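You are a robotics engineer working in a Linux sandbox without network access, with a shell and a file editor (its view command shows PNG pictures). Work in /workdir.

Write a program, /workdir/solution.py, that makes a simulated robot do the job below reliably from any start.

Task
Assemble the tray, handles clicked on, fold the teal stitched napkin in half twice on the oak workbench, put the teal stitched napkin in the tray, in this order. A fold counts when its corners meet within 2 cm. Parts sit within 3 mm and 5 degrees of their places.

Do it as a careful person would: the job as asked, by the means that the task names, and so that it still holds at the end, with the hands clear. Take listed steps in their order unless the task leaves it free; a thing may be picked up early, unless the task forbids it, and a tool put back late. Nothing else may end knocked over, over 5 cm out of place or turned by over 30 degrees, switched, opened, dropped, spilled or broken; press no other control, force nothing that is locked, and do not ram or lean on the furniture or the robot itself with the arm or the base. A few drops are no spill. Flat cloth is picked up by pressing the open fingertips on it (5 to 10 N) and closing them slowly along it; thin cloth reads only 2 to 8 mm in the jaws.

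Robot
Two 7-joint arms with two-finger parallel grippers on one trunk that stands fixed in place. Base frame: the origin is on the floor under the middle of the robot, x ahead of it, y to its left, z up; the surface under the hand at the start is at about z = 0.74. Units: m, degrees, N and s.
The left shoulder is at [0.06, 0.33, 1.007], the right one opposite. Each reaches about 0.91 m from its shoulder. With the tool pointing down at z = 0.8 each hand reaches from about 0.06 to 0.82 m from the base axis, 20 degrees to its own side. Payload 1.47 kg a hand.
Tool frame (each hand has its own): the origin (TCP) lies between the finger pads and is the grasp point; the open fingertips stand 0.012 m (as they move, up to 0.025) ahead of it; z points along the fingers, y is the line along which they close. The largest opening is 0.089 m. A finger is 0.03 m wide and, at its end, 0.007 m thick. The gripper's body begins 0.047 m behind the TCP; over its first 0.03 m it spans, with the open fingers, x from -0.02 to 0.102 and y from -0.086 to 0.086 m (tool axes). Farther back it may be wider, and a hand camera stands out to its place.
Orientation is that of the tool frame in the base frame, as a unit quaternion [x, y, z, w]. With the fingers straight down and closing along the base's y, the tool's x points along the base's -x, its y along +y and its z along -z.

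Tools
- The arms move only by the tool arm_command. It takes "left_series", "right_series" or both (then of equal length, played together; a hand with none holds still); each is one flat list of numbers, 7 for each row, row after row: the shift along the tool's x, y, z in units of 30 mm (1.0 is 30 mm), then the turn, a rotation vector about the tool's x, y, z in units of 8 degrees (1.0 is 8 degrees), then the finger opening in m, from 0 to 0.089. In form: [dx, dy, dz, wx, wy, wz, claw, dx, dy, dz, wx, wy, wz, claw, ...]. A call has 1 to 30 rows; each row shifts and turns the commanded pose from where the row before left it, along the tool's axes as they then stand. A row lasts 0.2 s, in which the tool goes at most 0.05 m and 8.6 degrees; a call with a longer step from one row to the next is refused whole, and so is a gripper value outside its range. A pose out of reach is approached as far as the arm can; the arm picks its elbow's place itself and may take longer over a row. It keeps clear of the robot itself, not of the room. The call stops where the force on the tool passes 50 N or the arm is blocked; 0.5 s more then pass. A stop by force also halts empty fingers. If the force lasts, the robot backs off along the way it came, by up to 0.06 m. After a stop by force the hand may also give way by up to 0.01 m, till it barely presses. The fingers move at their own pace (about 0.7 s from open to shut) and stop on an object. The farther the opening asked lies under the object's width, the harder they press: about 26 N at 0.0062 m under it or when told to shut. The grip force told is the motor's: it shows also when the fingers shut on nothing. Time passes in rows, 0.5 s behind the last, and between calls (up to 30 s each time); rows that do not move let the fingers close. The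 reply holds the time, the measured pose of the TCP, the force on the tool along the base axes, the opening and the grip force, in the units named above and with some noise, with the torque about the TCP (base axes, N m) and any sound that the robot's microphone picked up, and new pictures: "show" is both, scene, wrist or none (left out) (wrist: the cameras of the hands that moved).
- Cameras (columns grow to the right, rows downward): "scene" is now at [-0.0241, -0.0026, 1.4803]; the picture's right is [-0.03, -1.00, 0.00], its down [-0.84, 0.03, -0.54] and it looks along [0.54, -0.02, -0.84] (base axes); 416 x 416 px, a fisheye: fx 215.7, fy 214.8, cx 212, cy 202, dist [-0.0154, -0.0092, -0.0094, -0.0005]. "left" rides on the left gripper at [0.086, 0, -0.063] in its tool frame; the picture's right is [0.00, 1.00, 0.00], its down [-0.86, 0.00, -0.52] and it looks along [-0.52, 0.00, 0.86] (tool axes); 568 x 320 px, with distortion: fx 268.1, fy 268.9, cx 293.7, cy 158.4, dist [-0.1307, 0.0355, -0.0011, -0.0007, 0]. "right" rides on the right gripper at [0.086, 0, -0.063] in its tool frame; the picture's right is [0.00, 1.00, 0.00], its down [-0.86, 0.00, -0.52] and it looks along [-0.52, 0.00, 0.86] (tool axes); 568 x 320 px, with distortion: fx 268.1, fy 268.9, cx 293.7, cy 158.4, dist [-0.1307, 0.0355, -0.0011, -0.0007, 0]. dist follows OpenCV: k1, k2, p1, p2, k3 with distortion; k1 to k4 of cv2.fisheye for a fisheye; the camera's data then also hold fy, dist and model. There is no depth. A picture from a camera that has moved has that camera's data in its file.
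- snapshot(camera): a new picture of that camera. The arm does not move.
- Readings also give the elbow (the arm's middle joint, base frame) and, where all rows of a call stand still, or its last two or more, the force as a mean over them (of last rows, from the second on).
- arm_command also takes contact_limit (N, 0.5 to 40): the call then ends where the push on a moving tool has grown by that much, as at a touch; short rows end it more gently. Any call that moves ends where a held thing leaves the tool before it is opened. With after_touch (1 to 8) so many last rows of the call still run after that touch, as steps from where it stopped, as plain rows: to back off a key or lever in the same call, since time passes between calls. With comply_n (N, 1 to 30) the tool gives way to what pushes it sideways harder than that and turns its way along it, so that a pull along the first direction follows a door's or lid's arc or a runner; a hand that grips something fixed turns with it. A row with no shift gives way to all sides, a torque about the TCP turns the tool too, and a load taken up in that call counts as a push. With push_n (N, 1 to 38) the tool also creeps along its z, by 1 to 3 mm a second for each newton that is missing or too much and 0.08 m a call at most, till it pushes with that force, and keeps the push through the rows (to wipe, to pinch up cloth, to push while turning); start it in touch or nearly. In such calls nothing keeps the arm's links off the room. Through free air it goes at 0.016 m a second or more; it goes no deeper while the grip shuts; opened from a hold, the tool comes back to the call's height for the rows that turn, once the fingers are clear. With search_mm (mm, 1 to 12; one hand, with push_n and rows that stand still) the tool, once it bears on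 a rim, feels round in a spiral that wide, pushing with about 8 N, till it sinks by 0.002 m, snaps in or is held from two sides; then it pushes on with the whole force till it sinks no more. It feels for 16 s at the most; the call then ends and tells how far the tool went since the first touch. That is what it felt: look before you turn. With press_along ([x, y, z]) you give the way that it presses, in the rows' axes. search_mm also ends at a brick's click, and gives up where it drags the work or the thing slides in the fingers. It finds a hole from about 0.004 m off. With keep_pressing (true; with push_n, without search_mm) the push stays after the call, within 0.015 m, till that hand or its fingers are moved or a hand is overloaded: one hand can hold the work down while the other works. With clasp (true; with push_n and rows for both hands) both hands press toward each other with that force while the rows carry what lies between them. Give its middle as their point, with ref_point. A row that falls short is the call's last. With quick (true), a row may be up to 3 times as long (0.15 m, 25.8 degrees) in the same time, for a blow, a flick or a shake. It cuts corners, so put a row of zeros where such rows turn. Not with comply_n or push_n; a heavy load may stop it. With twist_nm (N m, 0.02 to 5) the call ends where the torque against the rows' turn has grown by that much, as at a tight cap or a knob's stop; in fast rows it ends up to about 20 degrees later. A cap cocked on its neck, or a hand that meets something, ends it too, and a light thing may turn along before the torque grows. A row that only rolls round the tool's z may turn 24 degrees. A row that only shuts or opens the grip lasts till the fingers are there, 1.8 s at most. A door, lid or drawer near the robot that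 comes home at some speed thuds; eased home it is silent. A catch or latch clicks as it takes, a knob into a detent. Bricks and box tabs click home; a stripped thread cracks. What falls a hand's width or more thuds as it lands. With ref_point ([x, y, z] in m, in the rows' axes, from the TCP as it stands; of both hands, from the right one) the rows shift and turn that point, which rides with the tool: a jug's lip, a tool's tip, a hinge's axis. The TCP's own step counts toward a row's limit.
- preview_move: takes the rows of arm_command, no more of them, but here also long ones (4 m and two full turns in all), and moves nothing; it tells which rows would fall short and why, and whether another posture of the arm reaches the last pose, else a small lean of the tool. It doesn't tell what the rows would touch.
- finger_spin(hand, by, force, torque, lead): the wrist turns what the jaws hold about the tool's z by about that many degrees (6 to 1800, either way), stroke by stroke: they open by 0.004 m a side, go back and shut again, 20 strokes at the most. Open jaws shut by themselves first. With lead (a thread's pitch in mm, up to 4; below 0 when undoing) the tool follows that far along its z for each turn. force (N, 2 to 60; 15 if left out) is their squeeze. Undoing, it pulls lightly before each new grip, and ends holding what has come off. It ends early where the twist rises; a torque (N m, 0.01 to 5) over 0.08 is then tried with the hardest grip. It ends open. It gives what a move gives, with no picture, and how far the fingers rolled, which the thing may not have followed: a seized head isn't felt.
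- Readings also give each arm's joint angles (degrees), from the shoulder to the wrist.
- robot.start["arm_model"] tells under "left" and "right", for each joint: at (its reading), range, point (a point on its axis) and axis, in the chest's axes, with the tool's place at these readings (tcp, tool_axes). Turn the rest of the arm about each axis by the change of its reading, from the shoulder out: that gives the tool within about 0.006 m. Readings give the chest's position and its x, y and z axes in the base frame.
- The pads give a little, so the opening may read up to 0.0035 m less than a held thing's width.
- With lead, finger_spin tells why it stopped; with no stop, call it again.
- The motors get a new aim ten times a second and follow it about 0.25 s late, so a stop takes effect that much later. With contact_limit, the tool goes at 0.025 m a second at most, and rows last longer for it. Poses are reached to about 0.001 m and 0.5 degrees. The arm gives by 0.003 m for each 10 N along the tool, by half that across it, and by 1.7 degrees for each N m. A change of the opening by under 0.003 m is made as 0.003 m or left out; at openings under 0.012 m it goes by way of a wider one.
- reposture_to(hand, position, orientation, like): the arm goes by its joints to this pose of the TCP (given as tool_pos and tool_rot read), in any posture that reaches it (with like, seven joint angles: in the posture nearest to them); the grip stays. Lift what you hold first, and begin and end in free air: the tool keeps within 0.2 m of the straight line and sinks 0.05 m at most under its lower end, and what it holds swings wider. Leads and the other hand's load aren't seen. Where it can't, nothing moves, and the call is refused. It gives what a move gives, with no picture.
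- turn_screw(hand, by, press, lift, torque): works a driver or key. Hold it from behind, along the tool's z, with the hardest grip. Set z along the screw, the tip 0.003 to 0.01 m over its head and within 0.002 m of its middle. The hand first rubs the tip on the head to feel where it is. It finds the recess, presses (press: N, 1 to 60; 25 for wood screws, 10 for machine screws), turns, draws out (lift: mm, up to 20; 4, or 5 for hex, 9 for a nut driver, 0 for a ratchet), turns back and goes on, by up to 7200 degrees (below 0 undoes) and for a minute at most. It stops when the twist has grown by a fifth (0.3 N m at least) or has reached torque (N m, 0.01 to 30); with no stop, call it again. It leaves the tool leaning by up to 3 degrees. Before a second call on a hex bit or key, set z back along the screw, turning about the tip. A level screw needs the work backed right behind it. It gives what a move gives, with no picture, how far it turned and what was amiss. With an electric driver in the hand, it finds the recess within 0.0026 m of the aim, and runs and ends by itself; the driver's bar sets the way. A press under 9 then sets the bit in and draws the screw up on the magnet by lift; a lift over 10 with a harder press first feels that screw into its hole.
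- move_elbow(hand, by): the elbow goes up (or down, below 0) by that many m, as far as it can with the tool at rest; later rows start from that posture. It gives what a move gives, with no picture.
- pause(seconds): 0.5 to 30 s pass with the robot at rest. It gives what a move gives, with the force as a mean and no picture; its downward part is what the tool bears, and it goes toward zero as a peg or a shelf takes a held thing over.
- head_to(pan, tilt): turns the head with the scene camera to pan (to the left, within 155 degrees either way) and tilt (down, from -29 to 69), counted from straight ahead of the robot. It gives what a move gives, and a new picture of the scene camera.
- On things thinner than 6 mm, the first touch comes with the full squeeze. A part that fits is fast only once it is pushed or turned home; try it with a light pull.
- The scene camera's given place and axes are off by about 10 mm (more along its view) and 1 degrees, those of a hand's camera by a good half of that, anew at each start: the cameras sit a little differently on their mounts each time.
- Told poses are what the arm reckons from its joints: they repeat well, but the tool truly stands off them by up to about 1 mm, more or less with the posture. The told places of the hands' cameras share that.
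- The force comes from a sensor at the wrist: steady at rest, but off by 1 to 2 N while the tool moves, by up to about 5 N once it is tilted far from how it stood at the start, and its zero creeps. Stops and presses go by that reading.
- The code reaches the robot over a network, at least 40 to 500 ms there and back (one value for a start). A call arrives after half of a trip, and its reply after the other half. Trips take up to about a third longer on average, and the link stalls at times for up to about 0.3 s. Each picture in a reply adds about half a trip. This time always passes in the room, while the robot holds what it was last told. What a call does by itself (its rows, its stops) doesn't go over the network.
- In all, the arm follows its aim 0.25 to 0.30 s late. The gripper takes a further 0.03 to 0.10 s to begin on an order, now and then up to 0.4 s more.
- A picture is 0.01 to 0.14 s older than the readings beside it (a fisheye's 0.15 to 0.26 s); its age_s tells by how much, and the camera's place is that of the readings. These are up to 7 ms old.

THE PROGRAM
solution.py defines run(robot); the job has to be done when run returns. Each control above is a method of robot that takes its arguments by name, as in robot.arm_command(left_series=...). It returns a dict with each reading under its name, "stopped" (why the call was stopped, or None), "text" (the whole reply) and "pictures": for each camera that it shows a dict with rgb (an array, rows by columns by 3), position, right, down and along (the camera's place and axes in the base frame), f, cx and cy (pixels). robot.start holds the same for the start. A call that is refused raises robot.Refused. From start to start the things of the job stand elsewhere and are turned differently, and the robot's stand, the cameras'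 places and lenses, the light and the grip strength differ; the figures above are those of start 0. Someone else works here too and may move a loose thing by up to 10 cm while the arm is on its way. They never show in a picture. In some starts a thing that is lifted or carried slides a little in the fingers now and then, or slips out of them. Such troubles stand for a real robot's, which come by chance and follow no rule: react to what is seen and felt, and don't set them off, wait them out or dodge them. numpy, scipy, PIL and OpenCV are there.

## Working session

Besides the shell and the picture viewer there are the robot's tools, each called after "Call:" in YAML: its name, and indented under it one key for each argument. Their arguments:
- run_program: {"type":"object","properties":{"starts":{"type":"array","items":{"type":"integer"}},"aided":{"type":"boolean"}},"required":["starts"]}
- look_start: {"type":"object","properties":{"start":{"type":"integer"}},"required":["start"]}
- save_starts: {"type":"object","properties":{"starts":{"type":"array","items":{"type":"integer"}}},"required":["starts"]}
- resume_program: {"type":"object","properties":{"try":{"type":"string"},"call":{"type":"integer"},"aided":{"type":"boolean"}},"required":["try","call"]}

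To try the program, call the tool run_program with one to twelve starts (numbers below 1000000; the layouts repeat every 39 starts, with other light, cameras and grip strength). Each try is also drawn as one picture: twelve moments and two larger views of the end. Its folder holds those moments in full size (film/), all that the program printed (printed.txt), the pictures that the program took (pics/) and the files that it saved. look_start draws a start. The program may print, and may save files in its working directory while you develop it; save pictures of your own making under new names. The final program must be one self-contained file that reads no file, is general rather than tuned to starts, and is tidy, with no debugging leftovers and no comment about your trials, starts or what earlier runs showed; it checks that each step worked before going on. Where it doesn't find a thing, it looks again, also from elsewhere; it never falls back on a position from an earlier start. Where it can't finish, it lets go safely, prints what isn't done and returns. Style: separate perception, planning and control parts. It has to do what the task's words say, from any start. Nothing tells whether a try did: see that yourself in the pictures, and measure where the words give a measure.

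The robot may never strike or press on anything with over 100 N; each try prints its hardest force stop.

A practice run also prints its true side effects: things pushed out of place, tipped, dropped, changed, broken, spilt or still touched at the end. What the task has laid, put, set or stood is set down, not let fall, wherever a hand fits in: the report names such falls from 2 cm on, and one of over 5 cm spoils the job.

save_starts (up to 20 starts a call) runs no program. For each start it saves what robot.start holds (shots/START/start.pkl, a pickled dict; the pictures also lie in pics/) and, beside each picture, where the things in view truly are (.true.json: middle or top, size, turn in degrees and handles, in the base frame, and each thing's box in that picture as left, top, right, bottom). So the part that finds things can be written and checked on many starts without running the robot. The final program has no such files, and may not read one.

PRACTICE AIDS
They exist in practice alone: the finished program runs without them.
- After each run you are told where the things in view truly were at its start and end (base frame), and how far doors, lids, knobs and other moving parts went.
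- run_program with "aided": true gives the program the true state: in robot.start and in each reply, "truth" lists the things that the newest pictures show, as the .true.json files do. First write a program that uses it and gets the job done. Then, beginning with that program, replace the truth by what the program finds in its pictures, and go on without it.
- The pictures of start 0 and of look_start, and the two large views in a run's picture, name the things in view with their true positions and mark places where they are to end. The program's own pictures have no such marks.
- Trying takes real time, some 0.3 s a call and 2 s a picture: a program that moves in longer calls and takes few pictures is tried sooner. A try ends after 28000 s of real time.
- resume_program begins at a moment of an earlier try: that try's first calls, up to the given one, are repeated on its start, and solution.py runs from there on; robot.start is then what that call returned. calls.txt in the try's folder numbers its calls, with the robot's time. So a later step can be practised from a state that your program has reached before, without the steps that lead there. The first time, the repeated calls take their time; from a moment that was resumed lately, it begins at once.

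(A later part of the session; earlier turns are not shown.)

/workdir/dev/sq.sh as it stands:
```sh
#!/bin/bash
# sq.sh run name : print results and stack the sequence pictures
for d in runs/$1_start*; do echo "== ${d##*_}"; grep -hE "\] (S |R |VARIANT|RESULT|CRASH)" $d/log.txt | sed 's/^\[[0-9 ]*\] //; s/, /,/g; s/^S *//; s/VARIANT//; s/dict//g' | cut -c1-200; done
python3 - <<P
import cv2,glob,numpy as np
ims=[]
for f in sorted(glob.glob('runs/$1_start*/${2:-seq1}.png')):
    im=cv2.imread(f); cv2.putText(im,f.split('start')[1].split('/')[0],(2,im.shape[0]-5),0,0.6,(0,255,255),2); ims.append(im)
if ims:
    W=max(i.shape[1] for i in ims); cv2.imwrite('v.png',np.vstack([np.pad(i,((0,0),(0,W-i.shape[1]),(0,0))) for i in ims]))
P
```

Call:
run_program:
  starts: [11,12,13,22,33,4,0,2,3,5,6,8]
  aided: true

```text
start 11: the program ran to its end; ended at 123 s after 49 calls; force stops 0; side effects: none; picture: runs/044_start11/film.png
truly, at the start (base frame, m): notched tray side middle [0.638, -0.12, 0.767], turned 0.0 degrees; plain tray side middle [0.638, -0.166, 0.763], turned 0.0 degrees; notched tray side middle [0.638, -0.212, 0.767], turned 0.0 degrees; plain tray side middle [0.638, -0.258, 0.763], turned 0.0 degrees; brass handle middle [0.76, -0.385, 0.744], turned 28.0 degrees; brass handle middle [0.546, -0.341, 0.75], turned -95.0 degrees; teal stitched napkin middle [0.658, 0.313, 0.741], its own corners [[0.801, 0.205, 0.741], [0.768, 0.447, 0.742], [0.523, 0.416, 0.741], [0.556, 0.175, 0.743]], 100% lying open; oak workbench top [0.648, -0.29, 0.74], turned -90.0 degrees; tray top [0.638, 0.025, 0.754], turned -90.0 degrees; napkin tray middle [0.638, 0.025, 0.75], turned -90.0 degrees
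truly, at the end (base frame, m): notched tray side middle [0.638, -0.12, 0.767], turned 0.0 degrees; plain tray side middle [0.638, -0.166, 0.763], turned 0.0 degrees; notched tray side middle [0.638, -0.212, 0.767], turned 0.0 degrees; plain tray side middle [0.638, -0.258, 0.763], turned 0.0 degrees; teal stitched napkin middle [0.445, 0.106, 0.743], its own corners [[0.403, 0.029, 0.741], [0.41, 0.031, 0.741], [0.392, 0.045, 0.741], [0.376, 0.053, 0.742]], 30% lying open; oak workbench top [0.648, -0.29, 0.74], turned -90.0 degrees; tray top [0.639, 0.025, 0.754], turned -90.0 degrees; napkin tray middle [0.639, 0.025, 0.75], turned -90.0 degrees; tray parts board middle [0.639, -0.11, 0.751], turned -90.0 degrees

start 12: the program ran to its end; ended at 107 s after 39 calls; force stops 0; side effects: none; picture: runs/044_start12/film.png
truly, at the start (base frame, m): notched tray side middle [0.688, -0.27, 0.767], turned 0.0 degrees; plain tray side middle [0.688, -0.316, 0.763], turned 0.0 degrees; notched tray side middle [0.688, -0.362, 0.767], turned 0.0 degrees; plain tray side middle [0.688, -0.408, 0.763], turned 0.0 degrees; brass handle middle [0.745, -0.5, 0.75], turned -105.0 degrees; brass handle middle [0.567, -0.49, 0.748], turned 24.0 degrees; teal stitched napkin middle [0.642, 0.208, 0.741], its own corners [[0.715, 0.045, 0.741], [0.803, 0.273, 0.742], [0.574, 0.364, 0.741], [0.486, 0.137, 0.743]], 100% lying open; oak workbench top [0.698, -0.44, 0.74], turned -90.0 degrees; tray top [0.688, -0.125, 0.754], turned -90.0 degrees
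truly, at the end (base frame, m): notched tray side middle [0.689, -0.27, 0.767], turned 0.0 degrees; plain tray side middle [0.689, -0.316, 0.763], turned 0.0 degrees; brass handle middle [0.567, -0.49, 0.748], turned 24.0 degrees; teal stitched napkin middle [0.482, 0.108, 0.744], its own corners [[0.428, 0.044, 0.741], [0.42, 0.056, 0.743], [0.42, 0.049, 0.741], [0.411, 0.063, 0.744]], 28% lying open; tray top [0.689, -0.125, 0.754], turned -90.0 degrees; tray parts board middle [0.689, -0.26, 0.751], turned -90.0 degrees; napkin tray middle [0.689, -0.125, 0.75], turned -90.0 degrees

start 13: the program ran to its end; ended at 106 s after 39 calls; force stops 0; side effects: none; picture: runs/044_start13/film.png
truly, at the start (base frame, m): notched tray side middle [0.588, -0.22, 0.767], turned 0.0 degrees; plain tray side middle [0.588, -0.266, 0.763], turned 0.0 degrees; notched tray side middle [0.588, -0.312, 0.767], turned 0.0 degrees; plain tray side middle [0.588, -0.358, 0.763], turned 0.0 degrees; brass handle middle [0.758, -0.283, 0.744], turned -58.0 degrees; brass handle middle [0.502, -0.395, 0.75], turned -167.0 degrees; teal stitched napkin middle [0.577, 0.235, 0.741], its own corners [[0.739, 0.159, 0.741], [0.658, 0.389, 0.742], [0.424, 0.31, 0.741], [0.505, 0.079, 0.743]], 100% lying open; oak workbench top [0.598, -0.39, 0.74], turned -90.0 degrees; tray top [0.588, -0.075, 0.754], turned -90.0 degrees; napkin tray middle [0.588, -0.075, 0.75], turned -90.0 degrees
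truly, at the end (base frame, m): notched tray side middle [0.589, -0.22, 0.767], turned 0.0 degrees; plain tray side middle [0.589, -0.266, 0.763], turned 0.0 degrees; notched tray side middle [0.589, -0.312, 0.767], turned 0.0 degrees; plain tray side middle [0.588, -0.358, 0.763], turned 0.0 degrees; brass handle middle [0.502, -0.394, 0.75], turned -167.0 degrees; teal stitched napkin middle [0.371, 0.115, 0.743], its own corners [[0.322, 0.041, 0.741], [0.312, 0.062, 0.743], [0.31, 0.058, 0.741], [0.296, 0.073, 0.742]], 30% lying open; tray top [0.59, -0.075, 0.754], turned -90.0 degrees; tray parts board middle [0.589, -0.21, 0.751], turned -90.0 degrees; napkin tray middle [0.59, -0.075, 0.75], turned -90.0 degrees

start 22: the program ran to its end; ended at 135 s after 49 calls; force stops 0; side effects: none; picture: runs/044_start22/film.png
truly, at the start (base frame, m): notched tray side middle [0.588, -0.32, 0.767], turned 0.0 degrees; plain tray side middle [0.588, -0.366, 0.763], turned 0.0 degrees; notched tray side middle [0.588, -0.412, 0.767], turned 0.0 degrees; plain tray side middle [0.588, -0.458, 0.763], turned 0.0 degrees; brass handle middle [0.666, -0.487, 0.75], turned -1.0 degrees; brass handle middle [0.491, -0.508, 0.75], turned -82.0 degrees; teal stitched napkin middle [0.551, 0.112, 0.741], its own corners [[0.685, -0.008, 0.741], [0.673, 0.236, 0.742], [0.426, 0.227, 0.741], [0.438, -0.017, 0.743]], 100% lying open; oak workbench top [0.598, -0.49, 0.74], turned -90.0 degrees; tray top [0.588, -0.175, 0.754], turned -90.0 degrees; napkin tray middle [0.588, -0.175, 0.75], turned -90.0 degrees; tray parts board middle [0.588, -0.31, 0.751], turned -90.0 degrees
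truly, at the end (base frame, m): notched tray side middle [0.588, -0.32, 0.767], turned 0.0 degrees; plain tray side middle [0.588, -0.366, 0.763], turned 0.0 degrees; notched tray side middle [0.588, -0.412, 0.767], turned 0.0 degrees; plain tray side middle [0.588, -0.458, 0.763], turned 0.0 degrees; brass handle middle [0.491, -0.508, 0.75], turned -82.0 degrees; teal stitched napkin middle [0.386, 0.119, 0.743], its own corners [[0.33, 0.052, 0.741], [0.338, 0.054, 0.741], [0.324, 0.067, 0.741], [0.321, 0.061, 0.745]], 28% lying open; oak workbench top [0.598, -0.49, 0.74], turned -90.0 degrees; tray top [0.588, -0.175, 0.754], turned -90.0 degrees; napkin tray middle [0.588, -0.175, 0.75], turned -90.0 degrees; tray parts board middle [0.588, -0.31, 0.751], turned -90.0 degrees

start 33: the program ran to its end; ended at 99 s after 39 calls; force stops 0; side effects: none; picture: runs/044_start33/film.png
truly, at the start (base frame, m): notched tray side middle [0.638, -0.17, 0.767], turned 0.0 degrees; plain tray side middle [0.638, -0.216, 0.763], turned 0.0 degrees; notched tray side middle [0.638, -0.262, 0.767], turned 0.0 degrees; plain tray side middle [0.638, -0.308, 0.763], turned 0.0 degrees; brass handle middle [0.688, -0.238, 0.764], turned -4.0 degrees; brass handle middle [0.568, -0.393, 0.75], turned -41.0 degrees; teal stitched napkin middle [0.648, 0.294, 0.741], its own corners [[0.814, 0.229, 0.741], [0.718, 0.453, 0.742], [0.49, 0.358, 0.741], [0.586, 0.134, 0.743]], 100% lying open; oak workbench top [0.648, -0.34, 0.74], turned -90.0 degrees; tray top [0.638, -0.025, 0.754], turned -90.0 degrees; tray parts board middle [0.638, -0.16, 0.751], turned -90.0 degrees; napkin tray middle [0.638, -0.025, 0.75], turned -90.0 degrees
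truly, at the end (base frame, m): notched tray side middle [0.639, -0.17, 0.767], turned 0.0 degrees; plain tray side middle [0.639, -0.216, 0.763], turned 0.0 degrees; notched tray side middle [0.639, -0.262, 0.767], turned 0.0 degrees; plain tray side middle [0.638, -0.308, 0.763], turned 0.0 degrees; teal stitched napkin middle [0.424, 0.109, 0.743], its own corners [[0.368, 0.042, 0.742], [0.369, 0.051, 0.742], [0.363, 0.054, 0.741], [0.352, 0.059, 0.743]], 29% lying open; tray top [0.64, -0.025, 0.754], turned -90.0 degrees; napkin tray middle [0.64, -0.025, 0.75], turned -90.0 degrees; tray parts board middle [0.639, -0.16, 0.751], turned -90.0 degrees

start 4: the program ran to its end; ended at 97 s after 39 calls; force stops 0; side effects: none; picture: runs/044_start4/film.png
truly, at the start (base frame, m): notched tray side middle [0.588, -0.17, 0.767], turned 0.0 degrees; plain tray side middle [0.588, -0.216, 0.763], turned 0.0 degrees; notched tray side middle [0.588, -0.262, 0.767], turned 0.0 degrees; plain tray side middle [0.588, -0.308, 0.763], turned 0.0 degrees; brass handle middle [0.62, -0.43, 0.747], turned 50.0 degrees; brass handle middle [0.529, -0.4, 0.75], turned -177.0 degrees; teal stitched napkin middle [0.567, 0.287, 0.741], its own corners [[0.732, 0.219, 0.741], [0.64, 0.445, 0.742], [0.41, 0.354, 0.741], [0.503, 0.128, 0.743]], 100% lying open; oak workbench top [0.598, -0.34, 0.74], turned -90.0 degrees; tray top [0.588, -0.025, 0.754], turned -90.0 degrees; tray parts board middle [0.588, -0.16, 0.751], turned -90.0 degrees; napkin tray middle [0.588, -0.025, 0.75], turned -90.0 degrees
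truly, at the end (base frame, m): notched tray side middle [0.588, -0.17, 0.767], turned 0.0 degrees; plain tray side middle [0.588, -0.216, 0.763], turned 0.0 degrees; notched tray side middle [0.588, -0.262, 0.767], turned 0.0 degrees; plain tray side middle [0.588, -0.308, 0.763], turned 0.0 degrees; brass handle middle [0.529, -0.4, 0.75], turned -177.0 degrees; teal stitched napkin middle [0.378, 0.117, 0.743], its own corners [[0.339, 0.04, 0.741], [0.324, 0.057, 0.742], [0.317, 0.059, 0.741], [0.308, 0.065, 0.743]], 29% lying open; tray top [0.589, -0.025, 0.754], turned -90.0 degrees; tray parts board middle [0.588, -0.16, 0.751], turned -90.0 degrees; napkin tray middle [0.589, -0.025, 0.75], turned -90.0 degrees

start 0: the program ran to its end; ended at 73 s after 29 calls; force stops 0; side effects: nt napkin is still touched; picture: runs/044_start0/film.png
truly, at the start (base frame, m): notched tray side middle [0.588, -0.17, 0.767], turned 0.0 degrees; plain tray side middle [0.588, -0.216, 0.763], turned 0.0 degrees; notched tray side middle [0.588, -0.262, 0.767], turned 0.0 degrees; plain tray side middle [0.588, -0.308, 0.763], turned 0.0 degrees; brass handle middle [0.738, -0.337, 0.744], turned -130.0 degrees; brass handle middle [0.463, -0.348, 0.748], turned -152.0 degrees; teal stitched napkin middle [0.542, 0.271, 0.741], its own corners [[0.634, 0.118, 0.741], [0.694, 0.354, 0.742], [0.456, 0.418, 0.741], [0.395, 0.182, 0.743]], 100% lying open; oak workbench top [0.598, -0.34, 0.74], turned -90.0 degrees; tray top [0.588, -0.025, 0.754], turned -90.0 degrees; tray parts board middle [0.588, -0.16, 0.751], turned -90.0 degrees; napkin tray middle [0.588, -0.025, 0.75], turned -90.0 degrees
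truly, at the end (base frame, m): notched tray side middle [0.588, -0.262, 0.767], turned 0.0 degrees; teal stitched napkin middle [0.332, 0.208, 0.763], its own corners [[0.36, 0.278, 0.766], [0.328, 0.225, 0.776], [0.327, 0.225, 0.777], [0.28, 0.175, 0.742]], 19% lying open

start 2: the program ran to its end; ended at 96 s after 39 calls; force stops 0; side effects: none; picture: runs/044_start2/film.png
truly, at the start (base frame, m): notched tray side middle [0.638, -0.27, 0.767], turned 0.0 degrees; plain tray side middle [0.638, -0.316, 0.763], turned 0.0 degrees; notched tray side middle [0.638, -0.362, 0.767], turned 0.0 degrees; plain tray side middle [0.638, -0.408, 0.763], turned 0.0 degrees; brass handle middle [0.73, -0.445, 0.75], turned 35.0 degrees; brass handle middle [0.558, -0.462, 0.75], turned 84.0 degrees; teal stitched napkin middle [0.661, 0.178, 0.741], its own corners [[0.826, 0.109, 0.741], [0.735, 0.335, 0.742], [0.505, 0.246, 0.741], [0.596, 0.019, 0.743]], 100% lying open; oak workbench top [0.648, -0.44, 0.74], turned -90.0 degrees; tray top [0.638, -0.125, 0.754], turned -90.0 degrees; napkin tray middle [0.638, -0.125, 0.75], turned -90.0 degrees
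truly, at the end (base frame, m): notched tray side middle [0.638, -0.27, 0.767], turned 0.0 degrees; plain tray side middle [0.638, -0.316, 0.763], turned 0.0 degrees; brass handle middle [0.558, -0.462, 0.75], turned 84.0 degrees; teal stitched napkin middle [0.431, 0.106, 0.744], its own corners [[0.379, 0.041, 0.741], [0.41, 0.05, 0.74], [0.362, 0.056, 0.741], [0.371, 0.054, 0.747]], 30% lying open; tray top [0.638, -0.125, 0.754], turned -90.0 degrees; tray parts board middle [0.638, -0.26, 0.751], turned -90.0 degrees; napkin tray middle [0.638, -0.125, 0.75], turned -90.0 degrees

start 3: the program ran to its end; ended at 23 s after 10 calls; force stops 1, the hardest at 50 N; side effects: nt napkin is still touched; picture: runs/044_start3/film.png
truly, at the start (base frame, m): notched tray side middle [0.688, -0.22, 0.767], turned 0.0 degrees; plain tray side middle [0.688, -0.266, 0.763], turned 0.0 degrees; notched tray side middle [0.688, -0.312, 0.767], turned 0.0 degrees; plain tray side middle [0.688, -0.358, 0.763], turned 0.0 degrees; brass handle middle [0.72, -0.547, 0.744], turned -5.0 degrees; teal stitched napkin middle [0.707, 0.209, 0.741], its own corners [[0.837, 0.085, 0.741], [0.833, 0.329, 0.742], [0.586, 0.328, 0.741], [0.59, 0.084, 0.743]], 100% lying open; oak workbench top [0.698, -0.39, 0.74], turned -90.0 degrees; tray top [0.688, -0.075, 0.754], turned -90.0 degrees; napkin tray middle [0.688, -0.075, 0.75], turned -90.0 degrees
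truly, at the end (base frame, m): notched tray side middle [0.688, -0.22, 0.767], turned 0.0 degrees; plain tray side middle [0.688, -0.266, 0.763], turned 0.0 degrees; notched tray side middle [0.688, -0.312, 0.767], turned 0.0 degrees; plain tray side middle [0.688, -0.358, 0.763], turned 0.0 degrees; teal stitched napkin middle [0.464, 0.181, 0.74], its own corners [[0.592, 0.055, 0.741], [0.592, 0.299, 0.742], [0.345, 0.301, 0.741], [0.345, 0.057, 0.743]], 100% lying open; oak workbench top [0.698, -0.39, 0.74], turned -90.0 degrees; tray top [0.688, -0.075, 0.754], turned -90.0 degrees; napkin tray middle [0.688, -0.075, 0.75], turned -90.0 degrees; tray parts board middle [0.688, -0.21, 0.751], turned -90.0 degrees

start 5: the program ran to its end; ended at 106 s after 39 calls; force stops 0; side effects: none; picture: runs/044_start5/film.png
truly, at the start (base frame, m): notched tray side middle [0.588, -0.17, 0.767], turned 0.0 degrees; plain tray side middle [0.588, -0.216, 0.763], turned 0.0 degrees; notched tray side middle [0.588, -0.262, 0.767], turned 0.0 degrees; plain tray side middle [0.588, -0.308, 0.763], turned 0.0 degrees; brass handle middle [0.693, -0.371, 0.75], turned 72.0 degrees; brass handle middle [0.604, -0.414, 0.749], turned 12.0 degrees; teal stitched napkin middle [0.557, 0.253, 0.741], its own corners [[0.713, 0.165, 0.741], [0.649, 0.401, 0.742], [0.41, 0.338, 0.741], [0.474, 0.103, 0.743]], 100% lying open; oak workbench top [0.598, -0.34, 0.74], turned -90.0 degrees; tray top [0.588, -0.025, 0.754], turned -90.0 degrees; tray parts board middle [0.588, -0.16, 0.751], turned -90.0 degrees; napkin tray middle [0.588, -0.025, 0.75], turned -90.0 degrees
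truly, at the end (base frame, m): notched tray side middle [0.588, -0.17, 0.767], turned 0.0 degrees; plain tray side middle [0.588, -0.216, 0.763], turned 0.0 degrees; notched tray side middle [0.588, -0.262, 0.767], turned 0.0 degrees; plain tray side middle [0.588, -0.308, 0.763], turned 0.0 degrees; teal stitched napkin middle [0.395, 0.1, 0.744], its own corners [[0.416, 0.002, 0.741], [0.44, 0.061, 0.74], [0.312, 0.053, 0.741], [0.317, 0.051, 0.747]], 35% lying open; tray top [0.589, -0.025, 0.754], turned -90.0 degrees; napkin tray middle [0.589, -0.025, 0.75], turned -90.0 degrees; tray parts board middle [0.588, -0.16, 0.751], turned -90.0 degrees

start 6: the program ran to its end; ended at 109 s after 39 calls; force stops 0; side effects: none; picture: runs/044_start6/film.png
truly, at the start (base frame, m): notched tray side middle [0.588, -0.17, 0.767], turned 0.0 degrees; plain tray side middle [0.588, -0.216, 0.763], turned 0.0 degrees; notched tray side middle [0.588, -0.262, 0.767], turned 0.0 degrees; plain tray side middle [0.588, -0.308, 0.763], turned 0.0 degrees; brass handle middle [0.668, -0.368, 0.75], turned -106.0 degrees; brass handle middle [0.539, -0.411, 0.749], turned -173.0 degrees; teal stitched napkin middle [0.559, 0.245, 0.741], its own corners [[0.686, 0.118, 0.741], [0.688, 0.362, 0.742], [0.441, 0.367, 0.741], [0.439, 0.123, 0.743]], 100% lying open; oak workbench top [0.598, -0.34, 0.74], turned -90.0 degrees; tray top [0.588, -0.025, 0.754], turned -90.0 degrees; tray parts board middle [0.588, -0.16, 0.751], turned -90.0 degrees; napkin tray middle [0.588, -0.025, 0.75], turned -90.0 degrees
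truly, at the end (base frame, m): notched tray side middle [0.589, -0.17, 0.767], turned 0.0 degrees; plain tray side middle [0.589, -0.216, 0.763], turned 0.0 degrees; notched tray side middle [0.589, -0.262, 0.767], turned 0.0 degrees; plain tray side middle [0.588, -0.308, 0.763], turned 0.0 degrees; brass handle middle [0.539, -0.41, 0.749], turned -173.0 degrees; teal stitched napkin middle [0.371, 0.121, 0.743], its own corners [[0.305, 0.061, 0.741], [0.328, 0.05, 0.741], [0.311, 0.067, 0.741], [0.311, 0.063, 0.746]], 28% lying open; tray top [0.59, -0.025, 0.754], turned -90.0 degrees; tray parts board middle [0.589, -0.16, 0.751], turned -90.0 degrees; napkin tray middle [0.59, -0.025, 0.75], turned -90.0 degrees

start 8: the program ran to its end; ended at 128 s after 49 calls; force stops 0; side effects: none; picture: runs/044_start8/film.png
truly, at the start (base frame, m): notched tray side middle [0.688, -0.22, 0.767], turned 0.0 degrees; plain tray side middle [0.688, -0.266, 0.763], turned 0.0 degrees; notched tray side middle [0.688, -0.312, 0.767], turned 0.0 degrees; plain tray side middle [0.688, -0.358, 0.763], turned 0.0 degrees; brass handle middle [0.747, -0.39, 0.75], turned 167.0 degrees; brass handle middle [0.593, -0.392, 0.75], turned -5.0 degrees; teal stitched napkin middle [0.663, 0.224, 0.741], its own corners [[0.819, 0.137, 0.741], [0.754, 0.372, 0.742], [0.515, 0.309, 0.741], [0.581, 0.074, 0.743]], 100% lying open; oak workbench top [0.698, -0.39, 0.74], turned -90.0 degrees; tray top [0.688, -0.075, 0.754], turned -90.0 degrees
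truly, at the end (base frame, m): notched tray side middle [0.689, -0.22, 0.767], turned 0.0 degrees; plain tray side middle [0.689, -0.266, 0.763], turned 0.0 degrees; notched tray side middle [0.689, -0.312, 0.767], turned 0.0 degrees; teal stitched napkin middle [0.489, 0.119, 0.743], its own corners [[0.438, 0.053, 0.741], [0.449, 0.054, 0.741], [0.414, 0.073, 0.741], [0.424, 0.059, 0.743]], 30% lying open; tray top [0.69, -0.075, 0.754], turned -90.0 degrees; napkin tray middle [0.69, -0.075, 0.75], turned -90.0 degrees; tray parts board middle [0.689, -0.21, 0.751], turned -90.0 degrees
```

```bash
cd /workdir; dev/sq.sh 044 seq1
```

```text
== start0
 a=(op=0.022),b=(op=0.05)
RESULT1 [[1,0],[96,95]] 33 w [2.0,0.0] in [-8,12,-9,13] hang [-116,-114,-140,-138]
CRASH Traceback (most recent call last):
== start11
 a=(op=0.06,first=0.03),b=(op=0.06,first=0.03)
RESULT1 [[-3,-6],[6,-7]] 10 w [2.0,2.9] in [-25,36,-30,30] hang [-101,-94,-99,-98]
RESULT2 40 [-104,38] [[-8,-15],[5,3],[-10,-8],[13,19]] 25 w [3.2,6.8] hang [-120,-110,-121,-102]
== start12
 a=(op=0.03),b=(op=0.04)
RESULT1 [[-1,-13],[14,-14]] 15 w [3.2,1.9] in [-13,17,-13,15] hang [-110,-106,-114,-128]
RESULT2 25 [-104,53] [[3,0],[-4,-1],[-8,-9],[9,9]] 29 w [4.8,8.0] hang [-110,-119,-121,-103]
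== start13
 a=(op=0.03),b=(op=0.06)
RESULT1 [[-3,-13],[15,-14]] 13 w [2.4,2.7] in [-12,22,-13,9] hang [-118,-104,-113,-126]
RESULT2 41 [-95,57] [[4,-2],[0,0],[-17,-12],[14,14]] 21 w [7.2,2.7] hang [-100,-107,-120,-90]
== start2
 a=(op=0.026),b=(op=0.04)
RESULT1 [[-7,-5],[-1,-5]] 11 w [1.7,1.7] in [-10,15,-7,15] hang [-116,-112,-118,-117]
RESULT2 48 [-102,37] [[0,-30],[6,19],[-9,1],[4,10]] 21 w [4.4,6.7] hang [-131,-110,-126,-106]
== start22
 a=(op=0.05,first=0.026),b=(op=0.06,first=0.03)
RESULT1 [[2,-2],[2,-2]] 11 w [2.1,3.2] in [-25,28,-22,27] hang [-103,-102,-103,-104]
RESULT2 19 [-95,51] [[-5,-10],[9,4],[-7,-2],[3,7]] 15 w [4.4,3.2] hang [-110,-99,-112,-101]
== start3
 a=(op=0.06,first=0.03),b=(op=0.06,first=0.03)
CRASH Traceback (most recent call last):
== start33
 a=(op=0.034),b=(op=0.05)
RESULT1 [[3,-7],[13,-7]] 11 w [4.3,2.0] in [-13,19,-15,17] hang [-110,-109,-111,-125]
RESULT2 23 [-102,57] [[0,-6],[2,0],[-9,-5],[7,11]] 21 w [6.7,7.2] hang [-110,-108,-118,-99]
== start4
 a=(op=0.034),b=(op=0.06)
RESULT1 [[1,-9],[15,-9]] 11 w [2.5,2.1] in [-16,21,-13,16] hang [-109,-109,-113,-128]
RESULT2 40 [-99,47] [[2,-2],[4,5],[-15,-17],[9,14]] 23 w [6.1,6.8] hang [-105,-104,-121,-94]
== start5
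 a=(op=0.026),b=(op=0.05)
RESULT1 [[3,0],[-2,0]] 11 w [1.9,2.4] in [-9,14,-9,14] hang [-116,-118,-119,-117]
RESULT2 128 [-108,-6] [[19,-69],[12,59],[-40,-44],[10,54]] 26 w [6.7,6.7] hang [-125,-104,-125,-108]
== start6
 a=(op=0.022),b=(op=0.06)
RESULT1 [[1,0],[-2,-1]] 11 w [1.6,2.0] in [-9,13,-8,15] hang [-115,-102,-118,-116]
RESULT2 25 [-92,51] [[-11,-14],[7,3],[1,9],[3,3]] 15 w [6.4,4.0] hang [-116,-100,-102,-100]
== start8
 a=(op=0.07,first=0.034),b=(op=0.07,first=0.034)
RESULT1 [[23,5],[10,3]] 13 w [1.9,4.8] in [-35,33,-31,31] hang [-92,-110,-96,-103]
RESULT2 40 [-87,57] [[-7,-17],[14,17],[-7,-6],[0,7]] 15 w [7.2,2.9] hang [-104,-90,-105,-96]
```

```bash
cd /workdir && ls && ls dev src runs | head -150 && wc -l src/*.py
```

```text
__pycache__
dev
pics
runs
shots
solution.py
src
start0
v.png
dev:
brief.sh
build.sh
c0.npy
cl.sh
devtools.py
dv.py
ev.sh
kin0.py
last.sh
lastpic.sh
lg.sh
lib0.py
logs.sh
m0.png
m1.png
meas.py
mont.py
multi.sh
old
pk.py
queue.txt
sol.py
sq.sh
summ.py
summ.txt
summ2.py
t0.png
t1.png
t2.png
t3.png
t_calib.py
t_col.py
t_col2.py
t_h.py
t_kit.py
t_m.py
t_plan.py
t_side.py
t_slide.py
v.png
v2.png
x_calib.py
x_h1.py
x_h2.py
x_n1.py
x_n10.py
x_n11.py
x_n12.py
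x_n2.py
x_n3.py
x_n4.py
x_n5.py
x_n6.py
x_n7.py
x_n8.py
x_n9.py
x_p.py
x_p1.py
x_p2.py
x_p3.py
x_p4.py
x_push.py
x_side1.py
xl.py
xm.py
xn.py

runs:
002_start1
004_start0
006_start0
007_start0
008_start0
008_start22
008_start24
008_start9
009_start0
010_start0
011_start0
012_start0
013_start22
013_start61
014_start100
014_start22
014_start61
015_start22
015_start61
016_start22
017_start22
018_start26
018_start65
019_start0
019_start13
019_start2
019_start4
020_start0
020_start11
020_start12
020_start2
021_start0
021_start1
021_start2
021_start4
022_start1
023_start1
024_start1
025_start1
026_start1
027_start1
028_start1
029_start1
030_start0
030_start1
030_start11
030_start12
030_start13
030_start2
030_start22
030_start24
030_start4
030_start9
031_start0
031_start1
031_start11
031_start12
031_start13
031_start2
031_start22
031_start24
031_start26
031_start4
031_start61
031_start9
032_start0
032_start1
032_start11
032_start12
032_start13
032_start2
032_start22
032_start24
032_start4
032_start9
033_start0
034_start1
034_start2
034_start26
035_start1
035_start2
  160 src/00_head.py
  108 src/10_kit.py
  216 src/20_camera.py
  340 src/30_find.py
  258 src/40_plan.py
  217 src/50_control.py
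  425 src/60_tray.py
   13 src/90_run.py
 1737 total
```

```bash
cd /workdir && cat dev/xn.py dev/xm.py dev/x_p4.py
```

```text
import random
def tip_pose(p,facing,lean,op):
    A=tool_axes(facing,-lean); t=np.array([0,0,fingertip_depth(op)])
    return Pose(np.array(p)-A@t+Z*0.015*np.sin(np.radians(abs(lean))),A)
def spread(C): return round(1000*max(np.linalg.norm((a-b)[:2]) for a in C for b in C))
def imm(v): return np.round(np.asarray(v)*1000).astype(int).tolist()
class Cl:
    def __init__(s,robot):
        s.place=Workplace(robot); s.link=s.place.link; s.L,s.R=s.place.left,s.place.right; s.I=None; s.robot=robot
        s.seed=int(abs(robot.start['pictures']['scene']['position'][0])*1e7)%9973; s.rnd=random.Random(s.seed)
    def tr(s,name): return [t for t in s.link.readings['truth'] if t['name']==name]
    def C(s):
        if not s.tr('teal stitched napkin'): s.link.call('snapshot',camera='scene')
        t=s.tr('teal stitched napkin')[0]; s.topz=round((t['top_z']-0.74)*1000); s.t=t; C=np.array(t['own_corners'])
        if s.I is None:
            o=np.argsort(-C[:,0]); fl,fr=sorted(o[:2],key=lambda i:-C[i,1]); nl,nr=sorted(o[2:],key=lambda i:-C[i,1]); s.I=[fl,nl,fr,nr]
        return C[s.I]
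    def rel(s,F,C=None): return imm(F.inv()(s.C() if C is None else C))
    def flat(s,C): return Pose(at_level(C.mean(0),0.7415),turn(Z,heading(C[0]+C[2]-C[1]-C[3])))
    def strip(s,C,w=0.058):
        e=unit((C[0]+C[1]-C[2]-C[3])*[1,1,0]); return Pose(at_level(C.mean(0),0.7425)+np.cross(e,Z)*w,turn(Z,heading(e)))
    def mv(s,goals,**k):
        try: return s.link.move(goals,**k)
        except FellShort: print('S short')
    def squeeze(s,arms,ops,**k):
        s.link.play({a:[[0]*6+[float(w)] for w in ops] for a in arms},**k)
        for a in arms: a.opening=float(ops[-1])
    def w(s,arms): return [round(a.width*1000,1) for a in arms]
    def pinch(s,G,op,push=9,speed=0.004,hi=0.04):
        for a in G: a.opening=op
        s.mv({a:[g.raised(hi),g.raised(0.004)] for a,g in G.items()})
        s.squeeze(G,[op]*5,push_n=push)
        s.squeeze(G,list(np.arange(op-speed,0.011,-speed))+[0,0,0],push_n=push)
    def unpinch(s,arms,op,push=6):
        s.squeeze(arms,np.arange(0.012,op+1e-4,0.005),push_n=push); s.up(arms,0.03)
    def up(s,arms,h): s.mv({a:[a.pose.raised(h)] for a in arms})
    def carrier(s,arms,F0,ten=0):
        rel={a:F0.inv()@a.pose for a in arms}; rel={a:r.shifted(Y*np.sign(r.p[1])*ten) for a,r in rel.items()}
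        return lambda Fs,**k: s.mv({a:[F@r for F in Fs] for a,r in rel.items()},**k)
    def lay(s,arms,F0,F1,length,lean=25,ten=0,over=0.02,ze=0.009,rel=0.03,drag=0.04,tag=''):
        mv=s.carrier(arms,F0,ten); at=lambda x,h,l:F1@Pose([x,0,h],turn(Y,l))
        s0=-length-0.02-drag; st=at(s0,length+over,0); up=Z*(length+over)
        mv([F0.shifted(up)]+[Pose(F0.p+t*(st.p-F0.p)*[1,1,0]+up,turn(Z,t*wrap(st.yaw-F0.yaw))@F0.R) for t in(0.25,0.5,0.75)]+[st],step=0.02,rest=3); print('S hang'+tag,s.rel(st),s.w(arms))
        mv([at(s0+0.005,length+0.004,0),at(s0+0.035,length-0.012,0),at(s0+0.035+0.6*length,0.45*length,lean/2),at(-drag+0.01,0.025,lean),at(-0.008,0.016,lean),at(0,ze,lean)],step=0.015,rest=1)
        s.squeeze(arms,[rel]*3); mv([at(0.02,0.05,lean),at(0.02,0.08,0)],step=0.02)
    def start(s):
        L,R=s.L,s.R; s.PL,s.PR=Pose([0.52,0.42,0.95],tool_axes(0)),Pose([0.52,-0.3,0.95],tool_axes(0))
        L.reposture(s.PL); R.reposture(s.PR); s.place.overview(10,55); C=s.C(); s.T=T=np.array(s.tr('tray')[0]['top'])
        N=s.flat(C); goal=Pose([min(0.47,T[0]-0.14),T[1]+0.255,0.7415])
        rel=Pose([-0.122+0.022,0,fingertip_depth(0.089)],tool_axes(0))
        L.move((N@rel).raised(0.05),(N@rel).raised(0.003)); L.press_down(4); dz=L.pose.p[2]-(N@rel).p[2]
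        L.move((goal@rel).raised(dz),step=0.012,push_n=4); s.up([L],0.05)
    def fold1(s,op=0.04,b=0.018,x=0.46,**k):
        L,R=s.L,s.R
        for t in range(4):
            C=s.C(); N=s.flat(C); e=N.R[:,1]
            s.pinch({A:tip_pose(at_level((C[i]+C[j])/2-q*e*b,0.7415),heading(q*e),0,op) for A,i,j,q in((L,0,1,1),(R,2,3,-1))},op,9,0.002)
            d=N.inv()(s.C())-N.inv()(C); print('S pinch1',s.w([L,R]),imm(d[:,0]))
            if max(L.width,R.width)<0.005 and max(abs(d[0,0]+d[1,0]),abs(d[2,0]+d[3,0]))<0.009 or t==3: break
            s.unpinch([L,R],op+0.01)
        F1=Pose([x,s.T[1]+0.245,0.7415]); s.lay([L,R],N,F1,0.114,ten=0.0015,**k)
        C=s.C(); print('RESULT1',[imm(C[i]-C[j])[:2] for i,j in((0,1),(2,3))],s.topz); return F1
    def pic(s,A,name): cv2.imwrite(name+'.png',A.look().data['rgb'][:,:,::-1])
    def stretch(s,F,push=5,pull=0.02,at=0.095):
        L,R=s.L,s.R; L.opening=R.opening=0.075
        G={A:tip_pose(F([q*at,0,0]),heading(q*F.R[:,0]),0,0.075) for A,q in((L,1),(R,-1))}
        s.mv({a:[g.raised(0.05),g.raised(0.005)] for a,g in G.items()}); s.squeeze(G,[0.075]*4,push_n=push)
        s.mv({A:[A.pose.shifted(q*F.R[:,0]*pull)] for A,q in((L,1),(R,-1))},step=0.004,push_n=push); s.up(G,0.05)
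class Cm(Cl):
    def shot(s,A,t):
        im=A.look().data['rgb'][110:300,190:400,::-1].copy(); im=(255*(im/255)**0.7).astype(np.uint8); cv2.putText(im,f'{t} {A.width*1000:.1f}',(2,12),0,0.45,(0,0,255),1); s.ims.append(im)
    def top(s,A,t,c,h=0.2):
        A.opening=0.089; A.move(A.pose.raised(0.04)); im=s.place.look_at(A,at_level(c,0.74),h,facing=0).data['rgb'][:,100:470,::-1]; im=cv2.resize(im,(220,190),interpolation=cv2.INTER_AREA); cv2.putText(im,t,(2,12),0,0.45,(0,0,255),1); s.ims.append(im)
    def pinch(s,G,op,push=8,speed=0.003,free=0,hi=0.04):
        for a in G: a.opening=op
        s.mv({a:[g.raised(hi),g.raised(0.004)] for a,g in G.items()})
        s.squeeze(G,[op]*5,push_n=push)
        if not free: return s.squeeze(G,list(np.arange(op-speed,0.011,-speed))+[0,0,0],push_n=push)
        s.squeeze(G,list(np.arange(op-speed,free,-speed))+[free]*2,push_n=push); s.up(G,0.003+push*0.0003)
        s.squeeze(G,list(np.arange(free-speed,0.011,-speed))+[0,0,0])
    def lay2(s,arms,F0,F1,L,lean=10,ze=0.008,rel=0.025,exit=0,drag=0.04,ten=0,watch=None,over=0.02):
        mv=s.carrier(arms,F0,ten); at=lambda x,h,l:F1@Pose([x,0,h],turn(Y,l)); watch=watch or (lambda t:None)
        s0=-L-0.02-drag; st=at(s0,L+over,0); up=Z*(L+over)
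        mv([F0.shifted(up)]+[Pose(F0.p+t*(st.p-F0.p)*[1,1,0]+up,turn(Z,t*wrap(st.yaw-F0.yaw))@F0.R) for t in(0.25,0.5,0.75)]+[st],step=0.02,rest=3); s.hang=s.rel(st); watch('hang')
        mv([at(s0+0.005,L+0.004,0),at(s0+0.035,L-0.012,0),at(s0+0.035+0.6*L,0.45*L,lean/2),at(-drag+0.01,0.025,lean),at(-0.008,0.016,lean),at(0,ze,lean)],step=0.015,rest=1); watch('laid')
        for a in arms: a.opening=rel
        e=np.radians(exit); s.squeeze(arms,[rel]*3); mv([at(0.05*np.cos(e),ze+0.05*np.sin(e),lean),at(0.055,0.06,0)],step=0.01)
    def fold1(s,op=0.06,b=0.018,push=8,speed=0.003,free=0,ten=0.0015,**k):
        L,R=s.L,s.R; s.ims=[]
        C=s.C(); N=s.flat(C); e=N.R[:,1]
        s.pinch({A:tip_pose(at_level((C[i]+C[j])/2-q*e*b,0.7415),heading(e),0,op) for A,i,j,q in((L,0,1,1),(R,2,3,-1))},op,push,speed,free)
        d=N.inv()(s.C())-N.inv()(C); w=s.w([L,R]); s.shot(L,'pinch')
        F1=Pose([s.T[0]-0.17,s.T[1]+0.255,0.7415])
        s.lay2([L,R],N,F1,0.128-op*0.4,ten=ten,watch=lambda t:t=='laid' and s.shot(L,t),**k)
        C=s.C(); print('RESULT1',[imm(C[i]-C[j])[:2] for i,j in((0,1),(2,3))],s.topz,'w',w,'in',imm(d[:,0]),'hang',[h[2] for h in s.hang])
    def fold2(s,op=0.06,off=0.02,push=8,speed=0.003,free=0,skew=0,shift=0,**k):
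        L,R=s.L,s.R
        C=s.C(); F=s.strip(C); R.move(R.pose.raised(0.03),Pose([0.45,s.T[1]-0.15,0.95],tool_axes(0)))
        if F.R[1,0]<0: F=F.reversed()
        if s.t['centre'][0]<C[:,0].mean() or F.p[0]<C[:,0].mean(): F=Pose(2*at_level(C.mean(0),F.p[2])-F.p,F.R)
        s.top(L,'one',F.p); F=F@Pose([shift,off,0],turn(Z,skew))
        s.pinch({L:tip_pose(F.p,heading(-F.R[:,1]),0,op)},op,push,speed,free); w=s.w([L]); s.shot(L,'pinch2'); s.F2=F1=F@Pose([0.06,0,0],turn(Z,-skew))
        s.lay2([L],F,F1,0.124-op*0.4,**k); C=s.C(); l=F1.inv()(C); s.top(L,'two',s.t['centre'])
        print('RESULT2',spread(C),imm(l.mean(0)[:2]),imm((l-l.mean(0))[:,:2]),s.topz,'w',w,'hang',[h[2] for h in s.hang])
    def shift(s,op=0.075,ang=0,off=(0.05,-0.04),push=6,speed=0.004,free=0):
        L=s.L; C=s.C(); F=Pose(at_level(C.mean(0),0.744),s.F2.R); l0=F.inv()(C); g=tip_pose(F([*off,0]),heading(-F.R[:,1])+ang,0,op)
        s.pinch({L:g},op,push,speed,free); p=L.pose; w=s.w([L]); L.move(p.raised(0.09),step=0.02,rest=3); h=[q[2] for q in s.rel(Pose(L.pose(Z*0.0245)))]; s.shot(L,'up')
        L.move(p.raised(0.02),p.raised(0.005),step=0.012); s.squeeze([L],[0]*4,push_n=push); s.squeeze([L],np.arange(0.012,op+0.004,speed),push_n=push); s.up([L],0.03)
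        C=s.C(); l=F.inv()(C); print('RESULT3',op,ang,off,'->',spread(C),imm(l.mean(0)[:2]),imm((l-l.mean(0))[:,:2]),s.topz,'w',w,'hang',h); s.top(L,'moved',s.t['centre'])
def experiment(robot):
    K=Cm(robot); v=variant(); K.start(); K.fold1(**v['a']); K.fold2(**v['b']); K.shift(**v['c']); cv2.imwrite('seq1.png',np.hstack(K.ims)); K.shift(**v['c'])
class Cn(Cm):
    def pinch(s,G,op,push=8,speed=0.003,first=0,hi=0.04):
        for a in G: a.opening=first or op
        s.mv({a:[g.raised(hi),g.raised(0.004)] for a,g in G.items()})
        if first:
            s.squeeze(G,[first]*5,push_n=push); s.squeeze(G,list(np.arange(first-speed,0.0125,-speed))+[0.013]*2,push_n=push); s.up(G,0.012)
            op-=first-0.013; s.squeeze(G,[op]*2); s.up(G,-0.008)
        s.squeeze(G,[op]*5,push_n=push)
        s.squeeze(G,list(np.arange(op-speed,0.011,-speed))+[0,0,0],push_n=push)
    def fold1(s,op=0.06,b=0.018,push=8,speed=0.003,first=0,ten=0.0015,**k):
        L,R=s.L,s.R; s.ims=[]
        C=s.C(); N=s.flat(C); e=N.R[:,1]
        s.pinch({A:tip_pose(at_level((C[i]+C[j])/2-q*e*b,0.7415),heading(q*e),0,op) for A,i,j,q in((L,0,1,1),(R,2,3,-1))},op,push,speed,first)
        d=N.inv()(s.C())-N.inv()(C); w=s.w([L,R]); s.shot(L,'pinch')
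        F1=Pose([s.T[0]-0.17,0.09,0.7415])
        s.lay2([L,R],N,F1,0.128-op*0.4,ten=ten,**k)
        C=s.C(); print('RESULT1',[imm(C[i]-C[j])[:2] for i,j in((0,1),(2,3))],s.topz,'w',w,'in',imm(d[:,0]),'hang',[h[2] for h in s.hang])
    def fold2(s,op=0.05,push=8,speed=0.003,first=0,a=0.012,c=0.1,tilt=6,ten=0.001,**k):
        L,R=s.L,s.R
        C=s.C(); F=s.strip(C,0); R.move(R.pose.raised(0.03),Pose([0.4,-0.25,0.95],tool_axes(0)))
        s.top(L,'one',F([0,-0.06,0]))
        G={L:tip_pose(F([0,-c,0]),heading(-F.R[:,1]),tilt,op),R:tip_pose(F([0,-a,0]),heading(F.R[:,1]),tilt,op)}
        L.reposture(G[L].raised(0.1).shifted(Y*0.06+X*0.04)); R.reposture(G[R].raised(0.1).shifted(-Y*0.1)); F=F@Pose([0,-(a+c)/2,0])
        s.pinch(G,op,push,speed,first); w=s.w([L,R]); s.shot(L,'pinch2'); s.shot(R,''); s.F2=F1=F@Pose([0.06,0,0])
        s.lay2([L,R],F,F1,0.124-op*0.4,ten=ten,**k); C=s.C(); l=F1.inv()(C)
        R.move(R.pose.shifted(-Y*0.15+Z*0.03)); R.reposture(Pose([0.4,-0.25,0.95],tool_axes(0))); s.top(L,'two',s.t['centre'])
        print('RESULT2',spread(C),imm(l.mean(0)[:2]),imm((l-l.mean(0))[:,:2]),s.topz,'w',w,'hang',[h[2] for h in s.hang])
def experiment(robot):
    K=Cn(robot); v=variant(); K.start(); K.fold1(**v['a']); K.fold2(**v['b']); cv2.imwrite('seq1.png',np.hstack(K.ims))
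```

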